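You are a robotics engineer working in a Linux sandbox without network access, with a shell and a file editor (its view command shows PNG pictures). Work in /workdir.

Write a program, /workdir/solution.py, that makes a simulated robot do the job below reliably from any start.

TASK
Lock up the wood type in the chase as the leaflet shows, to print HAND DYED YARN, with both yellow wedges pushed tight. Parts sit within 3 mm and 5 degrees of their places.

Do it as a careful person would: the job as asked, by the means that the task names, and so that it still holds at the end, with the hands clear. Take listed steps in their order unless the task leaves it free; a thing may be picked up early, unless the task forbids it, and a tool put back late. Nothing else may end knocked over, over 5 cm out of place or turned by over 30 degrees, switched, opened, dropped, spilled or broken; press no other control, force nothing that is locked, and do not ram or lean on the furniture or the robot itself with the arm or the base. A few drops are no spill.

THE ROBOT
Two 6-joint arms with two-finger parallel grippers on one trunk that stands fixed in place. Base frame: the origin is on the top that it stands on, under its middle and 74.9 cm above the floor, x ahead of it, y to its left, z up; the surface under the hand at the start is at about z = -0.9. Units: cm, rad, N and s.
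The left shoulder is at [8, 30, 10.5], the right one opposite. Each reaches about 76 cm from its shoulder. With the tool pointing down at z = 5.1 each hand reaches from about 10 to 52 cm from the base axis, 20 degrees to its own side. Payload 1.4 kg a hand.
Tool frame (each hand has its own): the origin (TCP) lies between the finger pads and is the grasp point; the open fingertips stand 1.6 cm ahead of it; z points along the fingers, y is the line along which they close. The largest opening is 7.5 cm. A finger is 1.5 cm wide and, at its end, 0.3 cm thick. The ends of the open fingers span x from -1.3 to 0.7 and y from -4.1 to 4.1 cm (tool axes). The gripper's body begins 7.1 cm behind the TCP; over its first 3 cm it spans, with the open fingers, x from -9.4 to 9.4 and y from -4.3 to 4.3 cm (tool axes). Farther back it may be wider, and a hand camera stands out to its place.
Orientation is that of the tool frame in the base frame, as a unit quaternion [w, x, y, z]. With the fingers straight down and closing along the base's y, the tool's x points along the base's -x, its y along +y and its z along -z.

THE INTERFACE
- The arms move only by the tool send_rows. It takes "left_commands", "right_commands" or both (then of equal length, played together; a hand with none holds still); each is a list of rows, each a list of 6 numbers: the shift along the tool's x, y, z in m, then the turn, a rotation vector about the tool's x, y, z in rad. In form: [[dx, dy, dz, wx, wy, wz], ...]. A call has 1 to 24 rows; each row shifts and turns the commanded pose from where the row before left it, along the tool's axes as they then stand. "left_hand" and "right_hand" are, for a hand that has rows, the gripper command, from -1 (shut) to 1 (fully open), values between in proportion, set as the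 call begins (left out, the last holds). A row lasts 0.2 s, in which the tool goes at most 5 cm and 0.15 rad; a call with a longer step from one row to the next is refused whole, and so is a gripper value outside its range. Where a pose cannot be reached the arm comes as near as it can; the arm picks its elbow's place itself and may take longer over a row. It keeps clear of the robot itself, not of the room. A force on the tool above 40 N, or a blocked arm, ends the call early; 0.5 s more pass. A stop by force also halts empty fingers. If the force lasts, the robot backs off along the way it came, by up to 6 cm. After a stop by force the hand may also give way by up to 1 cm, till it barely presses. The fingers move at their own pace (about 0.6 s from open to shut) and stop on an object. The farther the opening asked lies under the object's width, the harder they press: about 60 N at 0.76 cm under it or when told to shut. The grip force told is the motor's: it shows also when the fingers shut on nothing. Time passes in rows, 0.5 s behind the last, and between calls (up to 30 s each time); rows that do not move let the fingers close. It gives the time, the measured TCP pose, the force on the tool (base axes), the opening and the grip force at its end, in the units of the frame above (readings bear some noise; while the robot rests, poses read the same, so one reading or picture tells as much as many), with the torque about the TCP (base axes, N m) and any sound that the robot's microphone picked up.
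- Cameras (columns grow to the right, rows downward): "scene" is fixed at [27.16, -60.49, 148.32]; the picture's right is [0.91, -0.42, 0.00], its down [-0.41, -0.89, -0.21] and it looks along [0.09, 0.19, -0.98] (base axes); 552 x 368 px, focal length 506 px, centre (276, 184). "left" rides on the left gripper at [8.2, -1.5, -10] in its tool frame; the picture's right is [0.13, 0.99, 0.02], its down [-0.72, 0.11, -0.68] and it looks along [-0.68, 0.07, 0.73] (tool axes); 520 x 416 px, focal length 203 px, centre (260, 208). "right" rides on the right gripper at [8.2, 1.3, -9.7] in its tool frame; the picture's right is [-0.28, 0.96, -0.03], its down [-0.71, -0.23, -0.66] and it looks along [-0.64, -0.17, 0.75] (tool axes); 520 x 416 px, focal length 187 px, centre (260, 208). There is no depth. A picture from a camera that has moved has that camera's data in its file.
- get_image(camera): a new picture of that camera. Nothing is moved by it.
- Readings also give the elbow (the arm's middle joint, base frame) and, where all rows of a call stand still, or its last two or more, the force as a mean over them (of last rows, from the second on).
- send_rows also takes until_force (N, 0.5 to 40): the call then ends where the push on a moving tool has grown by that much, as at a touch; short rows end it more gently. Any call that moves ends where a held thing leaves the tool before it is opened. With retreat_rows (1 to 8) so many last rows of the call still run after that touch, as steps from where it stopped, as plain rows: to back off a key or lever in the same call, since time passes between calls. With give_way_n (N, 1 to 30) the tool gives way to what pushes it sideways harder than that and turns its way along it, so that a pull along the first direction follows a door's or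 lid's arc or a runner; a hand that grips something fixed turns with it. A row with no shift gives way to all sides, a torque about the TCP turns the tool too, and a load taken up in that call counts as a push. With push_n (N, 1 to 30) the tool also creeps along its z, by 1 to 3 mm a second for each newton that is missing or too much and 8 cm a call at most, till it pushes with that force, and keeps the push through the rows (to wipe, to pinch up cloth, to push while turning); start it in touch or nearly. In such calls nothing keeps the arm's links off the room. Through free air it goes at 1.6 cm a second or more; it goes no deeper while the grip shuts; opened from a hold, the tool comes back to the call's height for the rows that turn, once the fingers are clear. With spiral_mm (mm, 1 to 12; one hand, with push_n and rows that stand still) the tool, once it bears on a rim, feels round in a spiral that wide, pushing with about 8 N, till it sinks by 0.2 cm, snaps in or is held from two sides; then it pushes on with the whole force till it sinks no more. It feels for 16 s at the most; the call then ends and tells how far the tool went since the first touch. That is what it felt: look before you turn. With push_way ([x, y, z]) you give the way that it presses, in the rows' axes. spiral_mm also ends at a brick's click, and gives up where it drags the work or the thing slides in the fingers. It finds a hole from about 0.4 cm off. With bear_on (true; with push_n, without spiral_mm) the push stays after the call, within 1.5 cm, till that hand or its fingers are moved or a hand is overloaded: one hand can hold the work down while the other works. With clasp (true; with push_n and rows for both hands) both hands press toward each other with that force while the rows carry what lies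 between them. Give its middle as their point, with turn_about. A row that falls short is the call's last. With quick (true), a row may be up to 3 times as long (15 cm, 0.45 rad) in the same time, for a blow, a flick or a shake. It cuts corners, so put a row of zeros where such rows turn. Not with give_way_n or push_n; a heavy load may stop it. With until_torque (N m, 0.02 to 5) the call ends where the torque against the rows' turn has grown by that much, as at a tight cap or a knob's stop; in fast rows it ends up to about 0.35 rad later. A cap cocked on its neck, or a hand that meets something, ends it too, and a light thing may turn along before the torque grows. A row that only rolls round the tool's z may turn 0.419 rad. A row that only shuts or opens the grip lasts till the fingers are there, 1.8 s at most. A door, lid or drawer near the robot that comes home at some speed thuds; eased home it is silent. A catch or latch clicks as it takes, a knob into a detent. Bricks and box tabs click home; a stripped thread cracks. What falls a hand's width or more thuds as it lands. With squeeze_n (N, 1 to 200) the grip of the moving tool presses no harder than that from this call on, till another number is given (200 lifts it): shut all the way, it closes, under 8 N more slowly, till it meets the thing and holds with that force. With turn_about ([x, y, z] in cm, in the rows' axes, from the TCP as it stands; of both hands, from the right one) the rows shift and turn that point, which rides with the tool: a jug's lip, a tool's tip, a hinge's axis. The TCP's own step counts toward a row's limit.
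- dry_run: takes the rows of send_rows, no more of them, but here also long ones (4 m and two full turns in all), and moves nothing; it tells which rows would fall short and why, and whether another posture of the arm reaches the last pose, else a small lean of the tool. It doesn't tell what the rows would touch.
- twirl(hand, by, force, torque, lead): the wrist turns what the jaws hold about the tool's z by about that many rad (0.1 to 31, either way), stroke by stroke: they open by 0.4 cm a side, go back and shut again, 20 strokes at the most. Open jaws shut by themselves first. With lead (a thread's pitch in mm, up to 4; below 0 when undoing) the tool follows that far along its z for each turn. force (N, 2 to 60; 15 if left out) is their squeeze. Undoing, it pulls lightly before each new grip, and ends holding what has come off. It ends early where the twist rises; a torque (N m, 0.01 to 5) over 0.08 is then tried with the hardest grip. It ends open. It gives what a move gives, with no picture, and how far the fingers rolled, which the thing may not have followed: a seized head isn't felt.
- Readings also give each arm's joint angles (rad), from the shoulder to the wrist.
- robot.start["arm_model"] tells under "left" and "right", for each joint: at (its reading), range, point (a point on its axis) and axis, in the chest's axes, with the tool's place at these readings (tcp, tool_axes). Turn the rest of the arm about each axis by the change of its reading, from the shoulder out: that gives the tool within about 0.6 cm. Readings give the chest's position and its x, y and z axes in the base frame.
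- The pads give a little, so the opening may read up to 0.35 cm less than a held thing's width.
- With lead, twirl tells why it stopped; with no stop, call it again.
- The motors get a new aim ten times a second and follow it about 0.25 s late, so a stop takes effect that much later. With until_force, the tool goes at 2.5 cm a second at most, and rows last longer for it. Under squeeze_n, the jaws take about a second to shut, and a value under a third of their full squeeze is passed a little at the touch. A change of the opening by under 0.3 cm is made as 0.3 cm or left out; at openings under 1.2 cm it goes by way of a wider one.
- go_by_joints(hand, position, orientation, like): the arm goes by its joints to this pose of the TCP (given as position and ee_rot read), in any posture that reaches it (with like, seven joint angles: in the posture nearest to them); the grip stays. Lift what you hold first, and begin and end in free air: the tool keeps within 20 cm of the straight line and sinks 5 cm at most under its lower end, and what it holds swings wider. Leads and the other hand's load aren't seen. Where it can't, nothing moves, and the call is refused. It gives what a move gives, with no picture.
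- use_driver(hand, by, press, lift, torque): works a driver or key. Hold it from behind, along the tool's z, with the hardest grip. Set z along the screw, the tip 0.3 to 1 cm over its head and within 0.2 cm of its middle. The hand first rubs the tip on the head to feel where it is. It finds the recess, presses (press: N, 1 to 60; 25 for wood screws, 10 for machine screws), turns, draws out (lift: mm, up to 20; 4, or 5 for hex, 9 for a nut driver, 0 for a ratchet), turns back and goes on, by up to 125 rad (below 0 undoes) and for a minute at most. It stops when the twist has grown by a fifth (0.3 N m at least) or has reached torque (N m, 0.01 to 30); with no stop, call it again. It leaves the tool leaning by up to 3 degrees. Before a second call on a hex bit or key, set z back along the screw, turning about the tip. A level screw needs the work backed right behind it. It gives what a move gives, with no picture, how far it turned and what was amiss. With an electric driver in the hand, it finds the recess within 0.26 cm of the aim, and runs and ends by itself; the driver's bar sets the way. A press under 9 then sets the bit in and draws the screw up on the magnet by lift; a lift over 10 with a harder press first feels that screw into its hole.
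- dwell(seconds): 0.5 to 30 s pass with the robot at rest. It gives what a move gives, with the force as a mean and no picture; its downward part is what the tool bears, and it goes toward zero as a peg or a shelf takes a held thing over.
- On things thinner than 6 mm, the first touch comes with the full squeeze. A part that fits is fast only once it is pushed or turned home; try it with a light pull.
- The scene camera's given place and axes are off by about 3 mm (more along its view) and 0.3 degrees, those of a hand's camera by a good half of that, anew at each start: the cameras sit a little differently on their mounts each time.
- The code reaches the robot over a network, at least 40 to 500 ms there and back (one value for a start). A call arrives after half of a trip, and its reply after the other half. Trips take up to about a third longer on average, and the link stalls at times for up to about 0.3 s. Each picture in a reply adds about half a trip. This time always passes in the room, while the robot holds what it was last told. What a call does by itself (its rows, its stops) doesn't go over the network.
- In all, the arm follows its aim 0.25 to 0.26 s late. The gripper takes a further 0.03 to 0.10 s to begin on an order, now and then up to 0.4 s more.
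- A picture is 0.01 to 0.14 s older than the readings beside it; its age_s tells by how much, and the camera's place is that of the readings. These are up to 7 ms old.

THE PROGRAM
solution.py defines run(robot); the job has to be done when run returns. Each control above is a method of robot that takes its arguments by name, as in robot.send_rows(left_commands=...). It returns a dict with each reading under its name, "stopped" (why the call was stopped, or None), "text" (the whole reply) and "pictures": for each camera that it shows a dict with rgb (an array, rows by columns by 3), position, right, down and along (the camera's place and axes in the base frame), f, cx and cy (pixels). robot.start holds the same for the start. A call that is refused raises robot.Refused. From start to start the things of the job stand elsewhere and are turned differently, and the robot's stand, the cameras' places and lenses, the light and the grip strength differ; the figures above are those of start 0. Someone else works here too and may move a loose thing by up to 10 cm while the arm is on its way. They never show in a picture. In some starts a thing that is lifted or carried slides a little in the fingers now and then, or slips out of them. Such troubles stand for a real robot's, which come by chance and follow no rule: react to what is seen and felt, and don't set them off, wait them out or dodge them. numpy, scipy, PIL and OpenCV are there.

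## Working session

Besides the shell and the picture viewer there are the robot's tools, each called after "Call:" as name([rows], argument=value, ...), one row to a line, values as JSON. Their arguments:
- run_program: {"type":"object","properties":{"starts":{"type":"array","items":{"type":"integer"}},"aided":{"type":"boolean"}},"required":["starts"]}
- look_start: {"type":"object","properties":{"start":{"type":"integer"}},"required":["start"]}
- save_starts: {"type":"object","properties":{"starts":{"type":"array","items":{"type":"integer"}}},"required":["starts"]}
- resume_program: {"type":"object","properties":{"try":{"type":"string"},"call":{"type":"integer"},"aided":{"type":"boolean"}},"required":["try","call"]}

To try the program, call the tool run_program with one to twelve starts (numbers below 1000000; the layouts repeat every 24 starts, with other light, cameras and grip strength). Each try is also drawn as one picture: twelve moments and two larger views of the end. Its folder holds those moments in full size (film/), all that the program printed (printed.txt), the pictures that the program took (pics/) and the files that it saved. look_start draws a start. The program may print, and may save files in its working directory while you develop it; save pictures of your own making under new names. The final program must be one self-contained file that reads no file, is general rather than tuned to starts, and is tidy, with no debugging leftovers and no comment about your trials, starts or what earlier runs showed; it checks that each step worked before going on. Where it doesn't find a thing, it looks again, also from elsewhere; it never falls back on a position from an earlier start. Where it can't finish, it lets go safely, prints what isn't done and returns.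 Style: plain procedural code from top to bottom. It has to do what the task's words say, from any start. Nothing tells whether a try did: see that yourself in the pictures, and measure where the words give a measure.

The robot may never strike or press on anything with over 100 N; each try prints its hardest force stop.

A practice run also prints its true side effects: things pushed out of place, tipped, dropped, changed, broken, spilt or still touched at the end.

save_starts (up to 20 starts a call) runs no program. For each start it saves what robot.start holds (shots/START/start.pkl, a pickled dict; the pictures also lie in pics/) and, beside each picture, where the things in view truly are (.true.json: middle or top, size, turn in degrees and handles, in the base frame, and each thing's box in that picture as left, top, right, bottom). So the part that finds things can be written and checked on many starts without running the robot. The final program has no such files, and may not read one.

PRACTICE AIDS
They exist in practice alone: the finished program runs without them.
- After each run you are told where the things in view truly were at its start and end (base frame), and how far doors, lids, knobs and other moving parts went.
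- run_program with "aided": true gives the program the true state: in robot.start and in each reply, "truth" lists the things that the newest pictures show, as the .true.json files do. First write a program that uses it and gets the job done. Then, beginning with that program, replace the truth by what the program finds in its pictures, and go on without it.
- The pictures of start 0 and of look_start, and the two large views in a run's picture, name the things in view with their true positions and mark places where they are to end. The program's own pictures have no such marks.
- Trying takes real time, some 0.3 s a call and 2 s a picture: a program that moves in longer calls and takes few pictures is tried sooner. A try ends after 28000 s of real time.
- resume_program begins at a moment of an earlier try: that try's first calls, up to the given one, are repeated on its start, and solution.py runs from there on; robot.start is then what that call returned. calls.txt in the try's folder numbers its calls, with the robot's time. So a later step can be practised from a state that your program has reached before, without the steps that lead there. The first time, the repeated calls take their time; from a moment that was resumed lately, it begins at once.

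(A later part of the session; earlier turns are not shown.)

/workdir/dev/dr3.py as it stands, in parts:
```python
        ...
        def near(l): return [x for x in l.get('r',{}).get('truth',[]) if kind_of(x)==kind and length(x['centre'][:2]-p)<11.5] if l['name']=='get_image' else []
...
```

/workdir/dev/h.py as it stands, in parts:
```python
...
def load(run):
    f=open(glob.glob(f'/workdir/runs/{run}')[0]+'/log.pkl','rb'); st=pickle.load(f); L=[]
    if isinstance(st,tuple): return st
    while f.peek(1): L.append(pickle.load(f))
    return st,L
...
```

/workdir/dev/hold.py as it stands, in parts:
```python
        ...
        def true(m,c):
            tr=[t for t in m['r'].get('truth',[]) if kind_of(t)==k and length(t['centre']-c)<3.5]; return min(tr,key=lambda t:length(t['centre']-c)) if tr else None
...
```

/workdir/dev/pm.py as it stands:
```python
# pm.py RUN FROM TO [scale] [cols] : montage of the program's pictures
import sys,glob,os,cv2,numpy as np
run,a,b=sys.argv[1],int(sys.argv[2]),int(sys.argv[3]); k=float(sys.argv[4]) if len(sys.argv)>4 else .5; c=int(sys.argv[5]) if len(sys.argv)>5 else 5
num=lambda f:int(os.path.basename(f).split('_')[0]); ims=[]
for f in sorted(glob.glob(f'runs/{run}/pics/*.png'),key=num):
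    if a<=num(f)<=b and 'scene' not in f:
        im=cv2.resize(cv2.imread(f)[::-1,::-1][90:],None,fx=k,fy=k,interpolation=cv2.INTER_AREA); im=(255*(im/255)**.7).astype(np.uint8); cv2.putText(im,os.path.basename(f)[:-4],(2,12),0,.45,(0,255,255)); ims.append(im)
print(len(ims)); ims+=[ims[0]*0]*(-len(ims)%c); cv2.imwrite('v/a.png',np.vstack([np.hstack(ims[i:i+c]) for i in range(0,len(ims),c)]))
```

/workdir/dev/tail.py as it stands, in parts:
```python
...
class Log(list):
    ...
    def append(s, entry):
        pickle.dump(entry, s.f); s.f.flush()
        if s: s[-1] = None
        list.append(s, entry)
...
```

```bash
cd /workdir; ls runs/060_start108 runs/060_start108/pics | head -20 | tr '\n' ' '; ls runs/060_start108/pics/*.png | wc -l; cat dev/ver.py | head -60; cat runs/060_start108/pics/$(ls runs/060_start108/pics | grep json | sed -n 5p)
```

```text
runs/060_start108: calls.txt film film.png pics printed.txt solution.py  runs/060_start108/pics: 000_left.json 000_left.png 000_right.json 000_right.png 000_scene.json 000_scene.png 006_scene.json 006_scene.png 007_scene.json 007_scene.png 011_right.json 192
# ver.py RUN... : the last hand pictures are registered on the glyphs alone; targets are drawn, wedge offsets fitted
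exec(open('dev/h.py').read())
from scipy.optimize import minimize
S=leaflet_steps(); R0=20
n=22*R0; ink=np.zeros((n,n),np.uint8); area=np.zeros((n,n),np.uint8)
px=lambda P,R=R0,n=n:np.round((P[:,:2]*[R,-R]+n/2-.5)*16).astype(np.int32)
for s in S:
    if s.kind in GLYPHS:
        cv2.fillPoly(area,[px(SHAPES[s.kind].outline+s.spot[:2])],255,8,4)
        for i,l in enumerate(GLYPHS[s.kind]): cv2.fillPoly(ink,[px(np.reshape(l,(-1,2))/100+s.spot[:2])],255*(i==0),cv2.LINE_AA,4)
yy,xx=np.nonzero(area[::2,::2]); P=np.c_[(2*xx+.5-n/2)/R0,-(2*yy+.5-n/2)/R0,0*xx+2.27]; val=cv2.GaussianBlur(ink,(0,0),1.5)[2*yy,2*xx]/127.5-1
which=np.array([np.abs((P[:,:2]-s.spot[:2])/SHAPES[s.kind].outline.max(0)).max(1) for s in S if s.kind in GLYPHS]).argmin(0)
def proj(v,M,Q):
    c=apply(M,Q); return c[:,:2]/np.maximum(c[:,2:],.1)*v.f+[259.5,207.5]
def smp(im,uv):
    uv=np.float32(uv); k=len(uv); uv=np.r_[uv,np.zeros((-k%1000,2),np.float32)].reshape(-1,1000,2)
    r=cv2.remap(im,uv,None,cv2.INTER_LINEAR); return r.reshape(-1,*im.shape[2:])[:k]
def score(v,M,g,st=1):
    uv=proj(v,M,P[::st]); a,w=smp(g,uv).T; t=val[::st]; k=which[::st]; B=lambda x:np.bincount(k,x*w,12); N=B(1+0*a)+1e-3
    c=B(a*t)-B(a)*B(t)/N; return (c/np.sqrt(np.abs((B(a*a)-B(a)**2/N+.003*N)*(B(t*t)-B(t)**2/N))+1e-3)*N/np.bincount(k,minlength=12)).sum()
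def six(p):
    M=shift(*p[:3]); M[:3,:3]=Rotation.from_rotvec(p[3:]/8).as_matrix(); return shift(-2,2,2)@M@shift(2,-2,-2)
def views_of(run,count):
    V=[]
    for f in [f for f in sorted(glob.glob(f'runs/{run}/pics/*.png'),key=lambda f:int(os.path.basename(f).split('_')[0])) if 'scene' not in f][-count:]:
        d=json.load(open(f[:-3]+'json')); F=np.eye(4); F[:3]=np.array([d[k] for k in('right','down','along','position')]).T
        rgb=cv2.imread(f)[...,::-1].copy(); g=-np.log(rgb[...,0]/255.+.1).astype(np.float32)
        l=cv2.GaussianBlur(np.log(rgb/255.+.1),(0,0),5); m=np.ones_like(g); m[190:]=(l[...,0]-l[...,2])[190:]>np.median((l[...,0]-l[...,2])[350:,220:300])+.15
        V.append(Record(name=os.path.basename(f)[:-4],F=F,f=d['f'],rgb=rgb,g=[np.dstack([cv2.GaussianBlur(g,(0,0),b),m]) for b in(2.5,.7)]))
    return V
def coarse(v):
    R=3; c=v.F[:3,3]; Q=lattice(spread(36,1/R)[::-1],spread(36,1/R),[2.5])[:,[1,0,2]]+[*c[:2],0]; k=int(len(Q)**.5)
    a,w=smp(v.g[1],proj(v,inverse(v.F),Q)).T; a,w=a.reshape(k,k),w.reshape(k,k); B=lambda x:cv2.GaussianBlur(x*w,(0,0),4)/(cv2.GaussianBlur(w,(0,0),4)+1e-3); a=a-B(a); a=np.float32(w*a/np.sqrt(B(a*a)+.01)); best=[]
    T=cv2.GaussianBlur(np.float32((ink/127.5-1-val.mean())*(area>0)),(0,0),3)
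    for sc in(.9,.97,1.04,1.12):
        for yaw in range(0,360,4):
            A=cv2.getRotationMatrix2D((n/2,n/2),yaw,sc*R/R0); A[:,2]+=42-n/2; r=cv2.matchTemplate(a,cv2.warpAffine(T,A,(85,85)),cv2.TM_CCORR); _,m,_,(x,y)=cv2.minMaxLoc(r)
            best.append((m/sc**2,sc,yaw,Q.reshape(k,k,3)[y+42,x+42]))
    best.sort(key=lambda b:-b[0]); out=[]
    for b in best:
        if all(abs(wrap(b[2]-o[2],360))>12 for o in out): out.append(b)
    return [inverse(v.F)@shift(*q)@spin(2,np.radians(yaw))@scaled(sc)@shift(0,0,-2.27) for _,sc,yaw,q in out[:2]]
def fit(v):
    res=[]
    for M in coarse(v):
        for g,st in((v.g[0],7),(v.g[1],3)):
            r=minimize(lambda p:-score(v,M@six(p),g,st),np.zeros(6),method='BFGS',options=dict(eps=.01,maxiter=40)); M=M@six(r.x)
        res.append((-r.fun,M))
    v.score,M=max(res,key=lambda r:r[0]); r=minimize(lambda p:-score(v,M@six(p),v.g[1],2),np.zeros(6),method='Nelder-Mead',options=dict(initial_simplex=np.r_[np.zeros((1,6)),np.eye(6)*.08],maxfev=400)); v.M=M@six(r.x); v.score=-r.fun
def top(v,mid,half,R,z):
    Q=lattice(spread(half[1],1/R)[::-1],spread(half[0],1/R),[z])[:,[1,0,2]]+[*mid,0]; w=len(spread(half[0],1/R)); im=smp(v.rgb,proj(v,v.M,Q)).reshape(-1,w,3); im=(255*(im/255.)**.65).astype(np.uint8); eye=np.linalg.inv(v.M)[:3,3]
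    for s in S[-4:]:
        sh=SHAPES[s.kind]; Q=apply(at_spot(s.spot),np.c_[sh.outline,np.full(4,sh.top)]); Q=eye+(Q-eye)*(eye[2]-z)/(eye[2]-Q[:,2:]); C=(Q[:,:2]-mid)*[R,-R]+[w//2,len(im)//2]
        for a,b in zip(C,np.roll(C,1,0)):
            for c in np.linspace(a,b,max(2,int(length(a-b)/7))): cv2.circle(im,tuple(np.round(c*16).astype(int)),12,(0,0,255) if s.kind=='wedge' else (0,255,255),-1,cv2.LINE_AA,4)
    return im
def quality(v,s):
    Q=lattice([-2,0,2],[-1,0,1],[2.08]); Q=apply(at_spot(s.spot),Q); uv=proj(v,v.M,Q); eye=np.linalg.inv(v.M)[:3,3]-Q[4]
    return (v.score>1.5)*min(v.score,5)*smp(v.g[1],uv)[:,1].mean()**3*eye[2]/length(eye)**2
if __name__=='__main__':
{"position": [52.02, -5.82, 114.6], "right": [0.9374, 0.3484, 0.0], "down": [0.342, -0.9201, -0.1909], "along": [-0.0665, 0.179, -0.9816], "f": 390.8, "cx": 276.0, "cy": 184.0, "age_s": 0.035}
```

View /workdir/runs/060_start108/film.png

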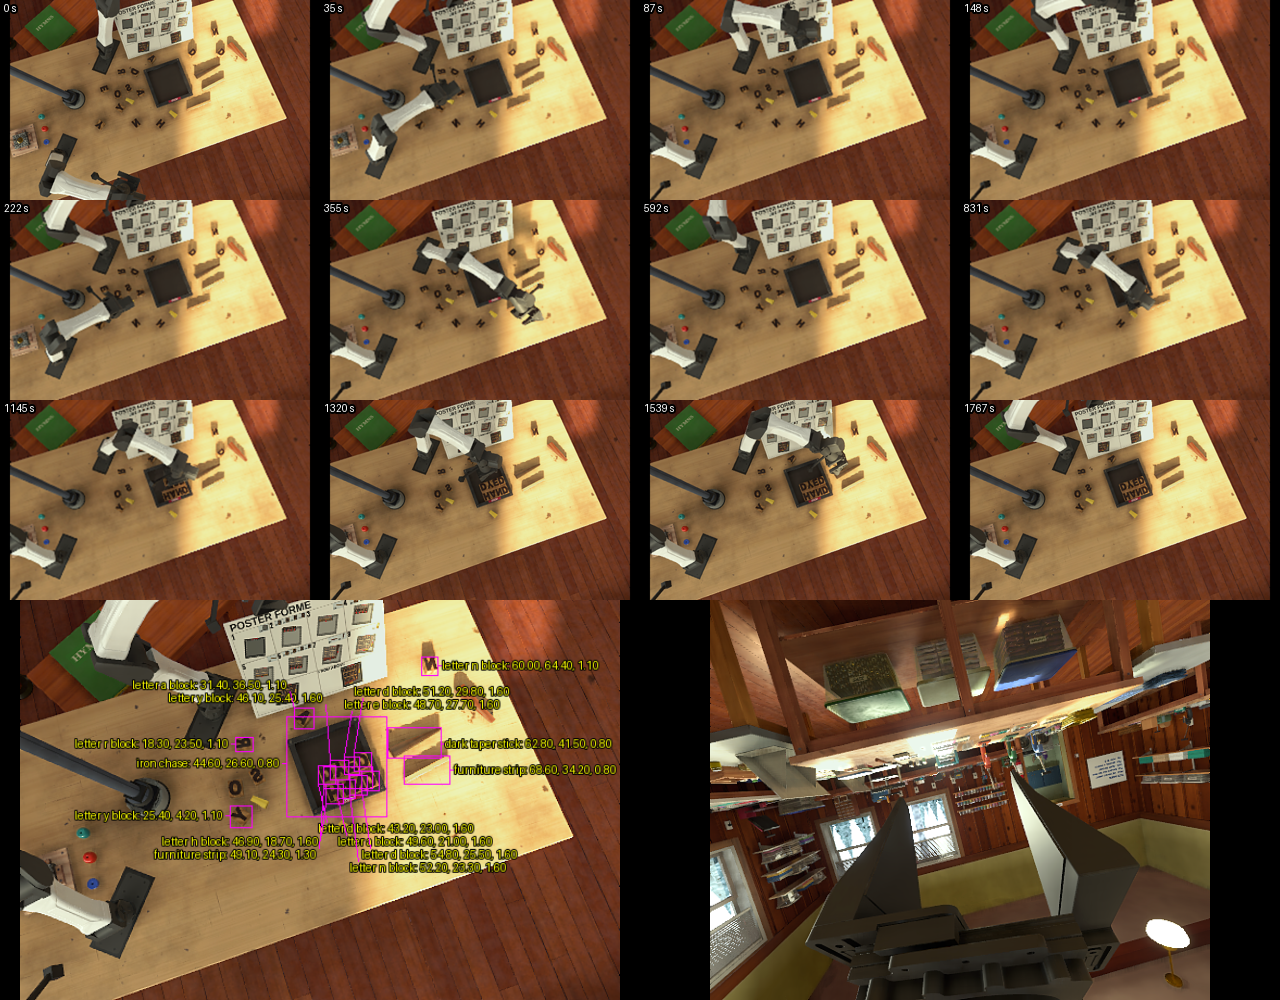

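```bash
cd /workdir && cat > dev/near.py <<'E'
# near.py RUN x y z [from to] [n] : crops of the pictures that show a point best
import sys,glob,json,os,numpy as np,cv2
run=sys.argv[1]; P=np.array(sys.argv[2:5],float); a,b=map(int,sys.argv[5:7]); n=int(sys.argv[7]); C=[]
for f in sorted(glob.glob(f'/workdir/runs/{run}/pics/*.json'),key=lambda f:int(os.path.basename(f).split('_')[0])):
    k=int(os.path.basename(f).split('_')[0])
    if 'scene' in f or not a<=k<=b: continue
    d=json.load(open(f)); r=P-d['position']; c=np.array([d['right'],d['down'],d['along']])@r
    if c[2]<1: continue
    u=c[:2]/c[2]*d['f']+[260,208]; g=d['f']*-r[2]/(r@r)
    if 20<u[0]<500 and 15<u[1]<400: C.append((g,k,f,u))
C=sorted(sorted(C,key=lambda c:-c[0])[:n],key=lambda c:c[1]); T=[]
for g,k,f,u in C:
    im=cv2.imread(f[:-4]+'png'); cv2.circle(im,tuple(u.astype(int)),2,(0,255,0),-1); im=np.ascontiguousarray(im[::-1,::-1]); cv2.putText(im,f'{os.path.basename(f)[:-5]} g{g:.1f}',(3,14),0,.5,(0,255,255)); T.append(im)
T+=[T[0]*0]*(-len(T)%3); cv2.imwrite('/workdir/v/'+(sys.argv[8] if len(sys.argv)>8 else 'a')+'.png',np.vstack([np.hstack(T[i:i+3]) for i in range(0,len(T),3)]))
E
python dev/near.py 060_start108 68.6 34.2 1.7 0 2000 9; ls runs/060_start108/pics/*.png | xargs -n1 basename | sed 's/.png//;s/_right/r/;s/_left/l/;s/_scene/S/' | tr '\n' ' '
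```

```text
000l 000r 000S 006S 007S 011r 014r 017r 020r 023r 026r 033l 036l 039l 043l 047l 051l 058r 061r 065r 069r 073r 075r 078r 081r 086l 088l 091l 093l 096l 100l 102l 107l 111l 113l 116l 118l 121l 124l 128l 131l 135l 137l 140l 142l 145l 148l 152l 154l 156l 158l 162l 164l 166l 169l 172l 175l 179l 181l 185l 187l 191l 193l 199l 204l 214l 216l 222l 224l 230l 233l 235l 241l 244l 252l 255l 261l 263l 265l 270l 273l 282l 284l 289l 291l 297l 303l 305l 313l 315l 321l 323l 325l 330l 332l 340l 342l 349l 351l 354l 360l 363l 372l 374l 379l 381l 383l 389l 391l 400l 402l 408l 410l 412l 420l 422l 431l 433l 438l 440l 442l 448l 450l 452l 458l 461l 468l 470l 472l 479l 481l 489l 491l 496l 497S 499l 501l 504l 506l 509l 511l 513l 515l 517l 521r 525r 527r 529r 531r 533r 535r 538r 540r 542r 547l 550l 553l 555l 558l 562l 567r 571l 573l 574S 576l 578l 581l 583l 585l 587l 589l 591l 594l 596l 598l 602r 606r 608r 610r 613r 617l 620l 623l 625l 628l 630l 633l 635l 638l 641l 644l 646l 
```

View /workdir/v/a.png

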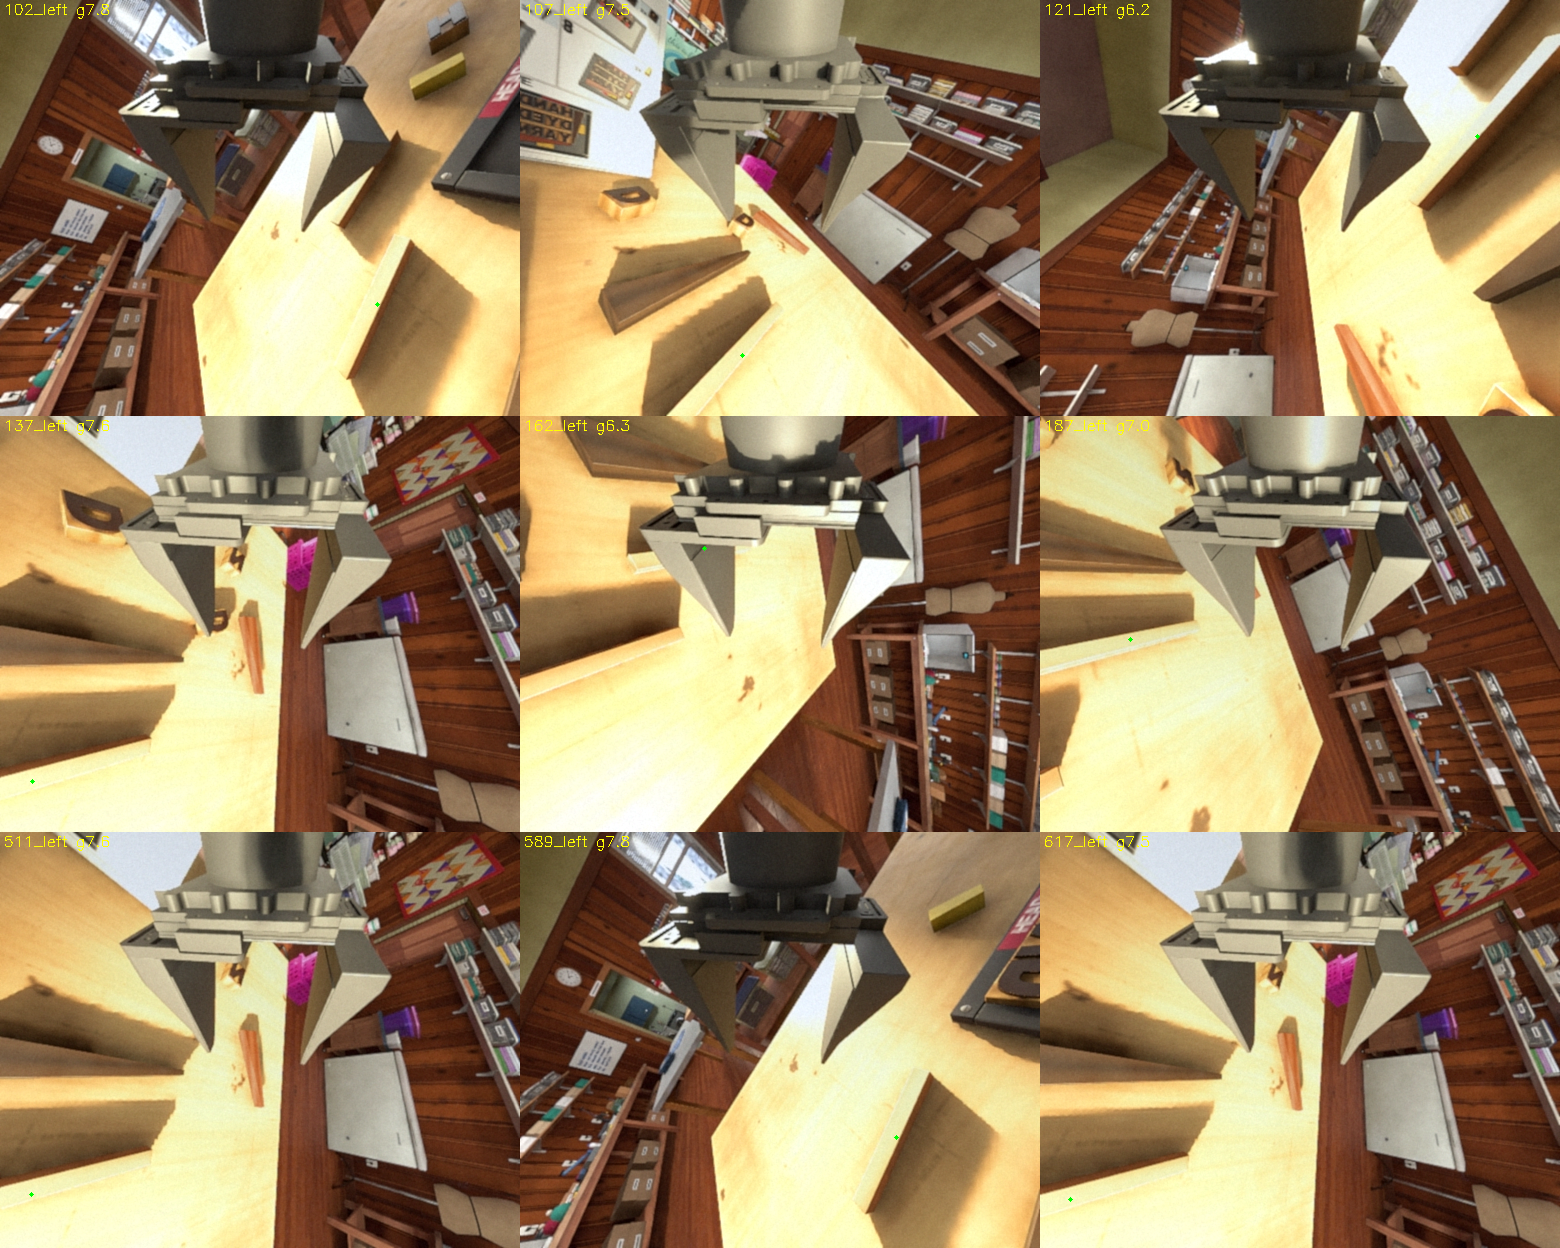

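View /workdir/runs/060_start110/film.png

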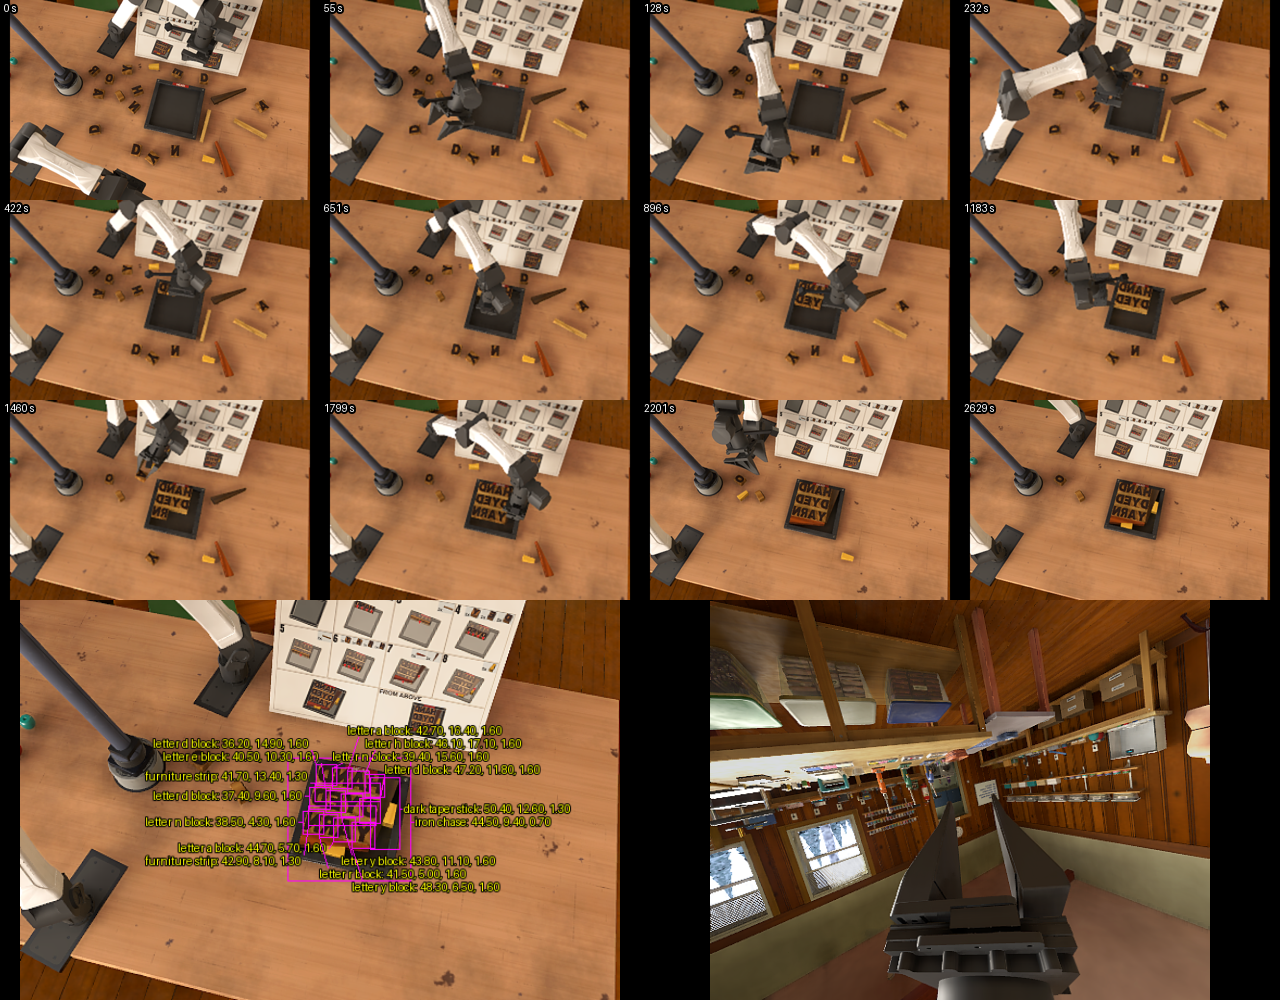

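Call:
save_starts(starts=[100,108,110])

```text
shots/100: start.pkl, pics/000_scene.true.json, pics/000_right.true.json, pics/000_left.true.json
shots/108: start.pkl, pics/000_scene.true.json, pics/000_right.true.json, pics/000_left.true.json
shots/110: start.pkl, pics/000_scene.true.json, pics/000_right.true.json, pics/000_left.true.json
```

```bash
cd /workdir && ls runs/060_start110/film; python - <<'E'
import cv2,glob,numpy as np,json
T=[]
for f in sorted(glob.glob('runs/060_start110/film/*.png'))[:12]:
    im=cv2.imread(f); print(f,im.shape) if not T else 0
    h,w=im.shape[:2]; c=cv2.resize(im[int(.2*h):int(.65*h),int(.13*w):int(.6*w)],None,fx=2*552/w,fy=2*552/w,interpolation=cv2.INTER_CUBIC); cv2.putText(c,f.split('/')[-1],(3,14),0,.5,(0,255,255)); T.append(c)
cv2.imwrite('v/a.png',np.vstack([np.hstack(T[i:i+3]) for i in range(0,12,3)]))
for t in json.load(open('shots/110/pics/000_scene.true.json'))['things']: print(t['name'],t['centre'],t['yaw'])
E
ls runs/060_start110/pics/*.png | xargs -n1 basename | sort -n | sed 's/.png//;s/_right/r/;s/_left/l/;s/_scene/S/' | tr '\n' ' '
```

```text
00_0s.png
01_55s.png
02_128s.png
03_232s.png
04_422s.png
05_651s.png
06_896s.png
07_1183s.png
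08_1460s.png
09_1799s.png
10_2201s.png
11_2629s.png
runs/060_start110/film/00_0s.png (400, 640, 3)
iron chase [44.5, 9.4, 0.7] 13.0
letter d block [49.7, 26.6, 1.0] -161.0
letter n block [29.6, 2.4, 1.0] -13.0
letter a block [75.3, 25.2, 1.0] 53.0
letter h block [27.3, 9.4, 1.0] 140.0
furniture strip [58.1, 7.7, 0.8] 99.0
letter d block [38.6, -12.6, 1.0] -166.0
letter e block [38.6, 24.1, 1.0] 88.0
letter y block [18.7, 16.4, 1.0] 115.0
letter d block [20.4, -12.7, 1.0] -54.0
furniture strip [74.0, 14.3, 0.8] -5.0
letter n block [51.7, -6.6, 1.0] 22.0
letter r block [6.4, 9.7, 1.0] -15.0
letter a block [13.7, 1.3, 1.0] -73.0
letter y block [45.3, -12.6, 1.0] -104.0
dark taper stick [61.4, 24.7, 0.8] -129.0
000l 000r 000S 004S 005S 008l 011l 014l 017l 020l 023l 026l 029l 033l 036l 039l 042l 046l 050l 054l 057l 059l 062l 064l 068l 073r 076r 078r 080r 083r 089l 093l 098l 102l 109l 112l 122l 124l 130l 132l 134l 140l 142l 155l 157l 163l 165l 167l 173l 177l 191l 193l 200l 202l 204l 209l 214l 222l 224l 230l 232l 234l 242l 245l 253l 255l 262l 264l 266l 269l 278l 280l 288l 291l 299l 302l 305l 310l 313l 321l 323l 328l 334r 336r 342r 345r 356r 358r 363r 367l 375l 377l 379l 386l 388l 390l 392l 396l 398l 404l 407l 414l 418l 421l 426l 431l 440l 442l 448l 450l 452l 458l 461l 466l 473l 476l 485l 487l 493l 496l 501r 503r 513r 518r 527r 529r 536r 542l 545l 550l 553l 562l 564l 569l 571l 577l 580l 583l 590l 594l 596l 601l 603l 606l 617l 619l 626l 629l 631l 637l 640l 651l 654l 661l 663l 669l 672l 675l 683l 686l 695l 697l 703l 705l 711l 713l 715l 721l 728l 741l 743l 745l 752l 754l 769l 772l 778l 781l 788l 791l 799l 801l 803l 806l 808l 810l 812l 814l 820r 822r 830r 836l 839l 847l 850l 859l 865r 867r 873r 880r 894r 896r 902r 905r 907r 914r 918l 921l 927l 929l 940l 942l 945l 947l 948S 950l 952l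 954l 957l 959l 961l 963l 965l 967l 972r 974r 979r 982r 993r 999l 1002l 1008l 1010l 1019l 1021l 1034l 1039r 1046r 1053r 1057r 1064r 1070l 1072l 1077l 1080l 1092l 1095l 1108l 1110l 1125l 1127l 1131l 1145l 1147l 
```

View /workdir/v/a.png

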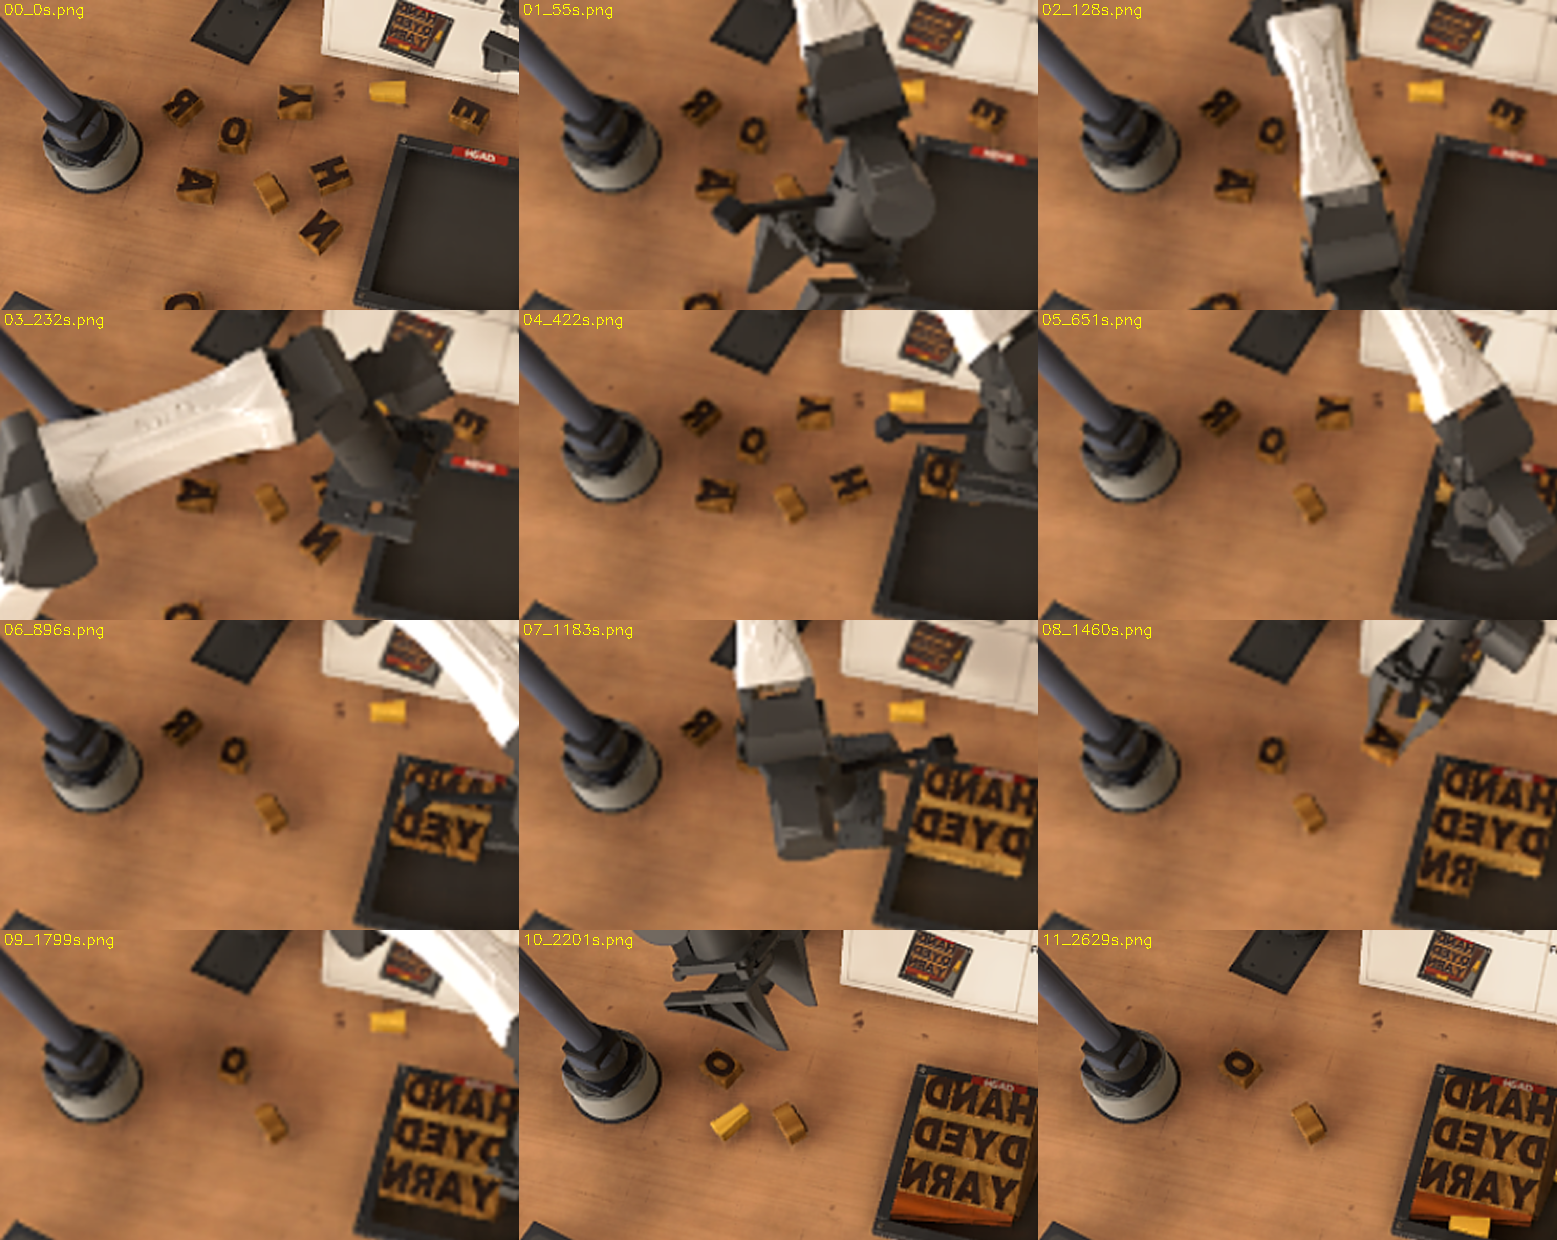

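```bash
cd /workdir && python dev/pm.py 060_start110 914 975 0.8 4; python - <<'E'
L=open('/workdir/runs/060_start110/calls.txt').read().split('\n')
print(' | '.join(l.replace(' s send_rows','').replace(' s get_image',' IMG') for l in L[855:900]))
E
```

```text
20
856 2113.2 | 857 2117.6 | 858 2117.8 IMG | 859 2121.0 | 860 2122.9 | 861 2123.1 IMG | 862 2126.2 | 863 2128.9 | 864 2132.1 | 865 2136.8 | 866 2141.0 | 867 2141.2 IMG | 868 2144.2 | 869 2144.3 IMG | 870 2146.5 | 871 2148.4 | 872 2150.3 | 873 2152.2 | 874 2154.1 | 875 2157.3 | 876 2158.8 | 877 2159.7 s go_by_joints | 878 2162.4 | 879 2166.6 | 880 2166.8 IMG | 881 2172.7 | 882 2172.8 IMG | 883 2176.8 | 884 2180.3 | 885 2180.5 IMG | 886 2185.8 | 887 2186.0 IMG | 888 2200.7 IMG | 889 2204.6 | 890 2204.8 IMG | 891 2208.5 | 892 2208.7 IMG | 893 2212.8 | 894 2213.0 IMG | 895 2217.2 | 896 2220.9 | 897 2221.1 IMG | 898 2224.7 | 899 2224.8 IMG | 900 2231.9
```

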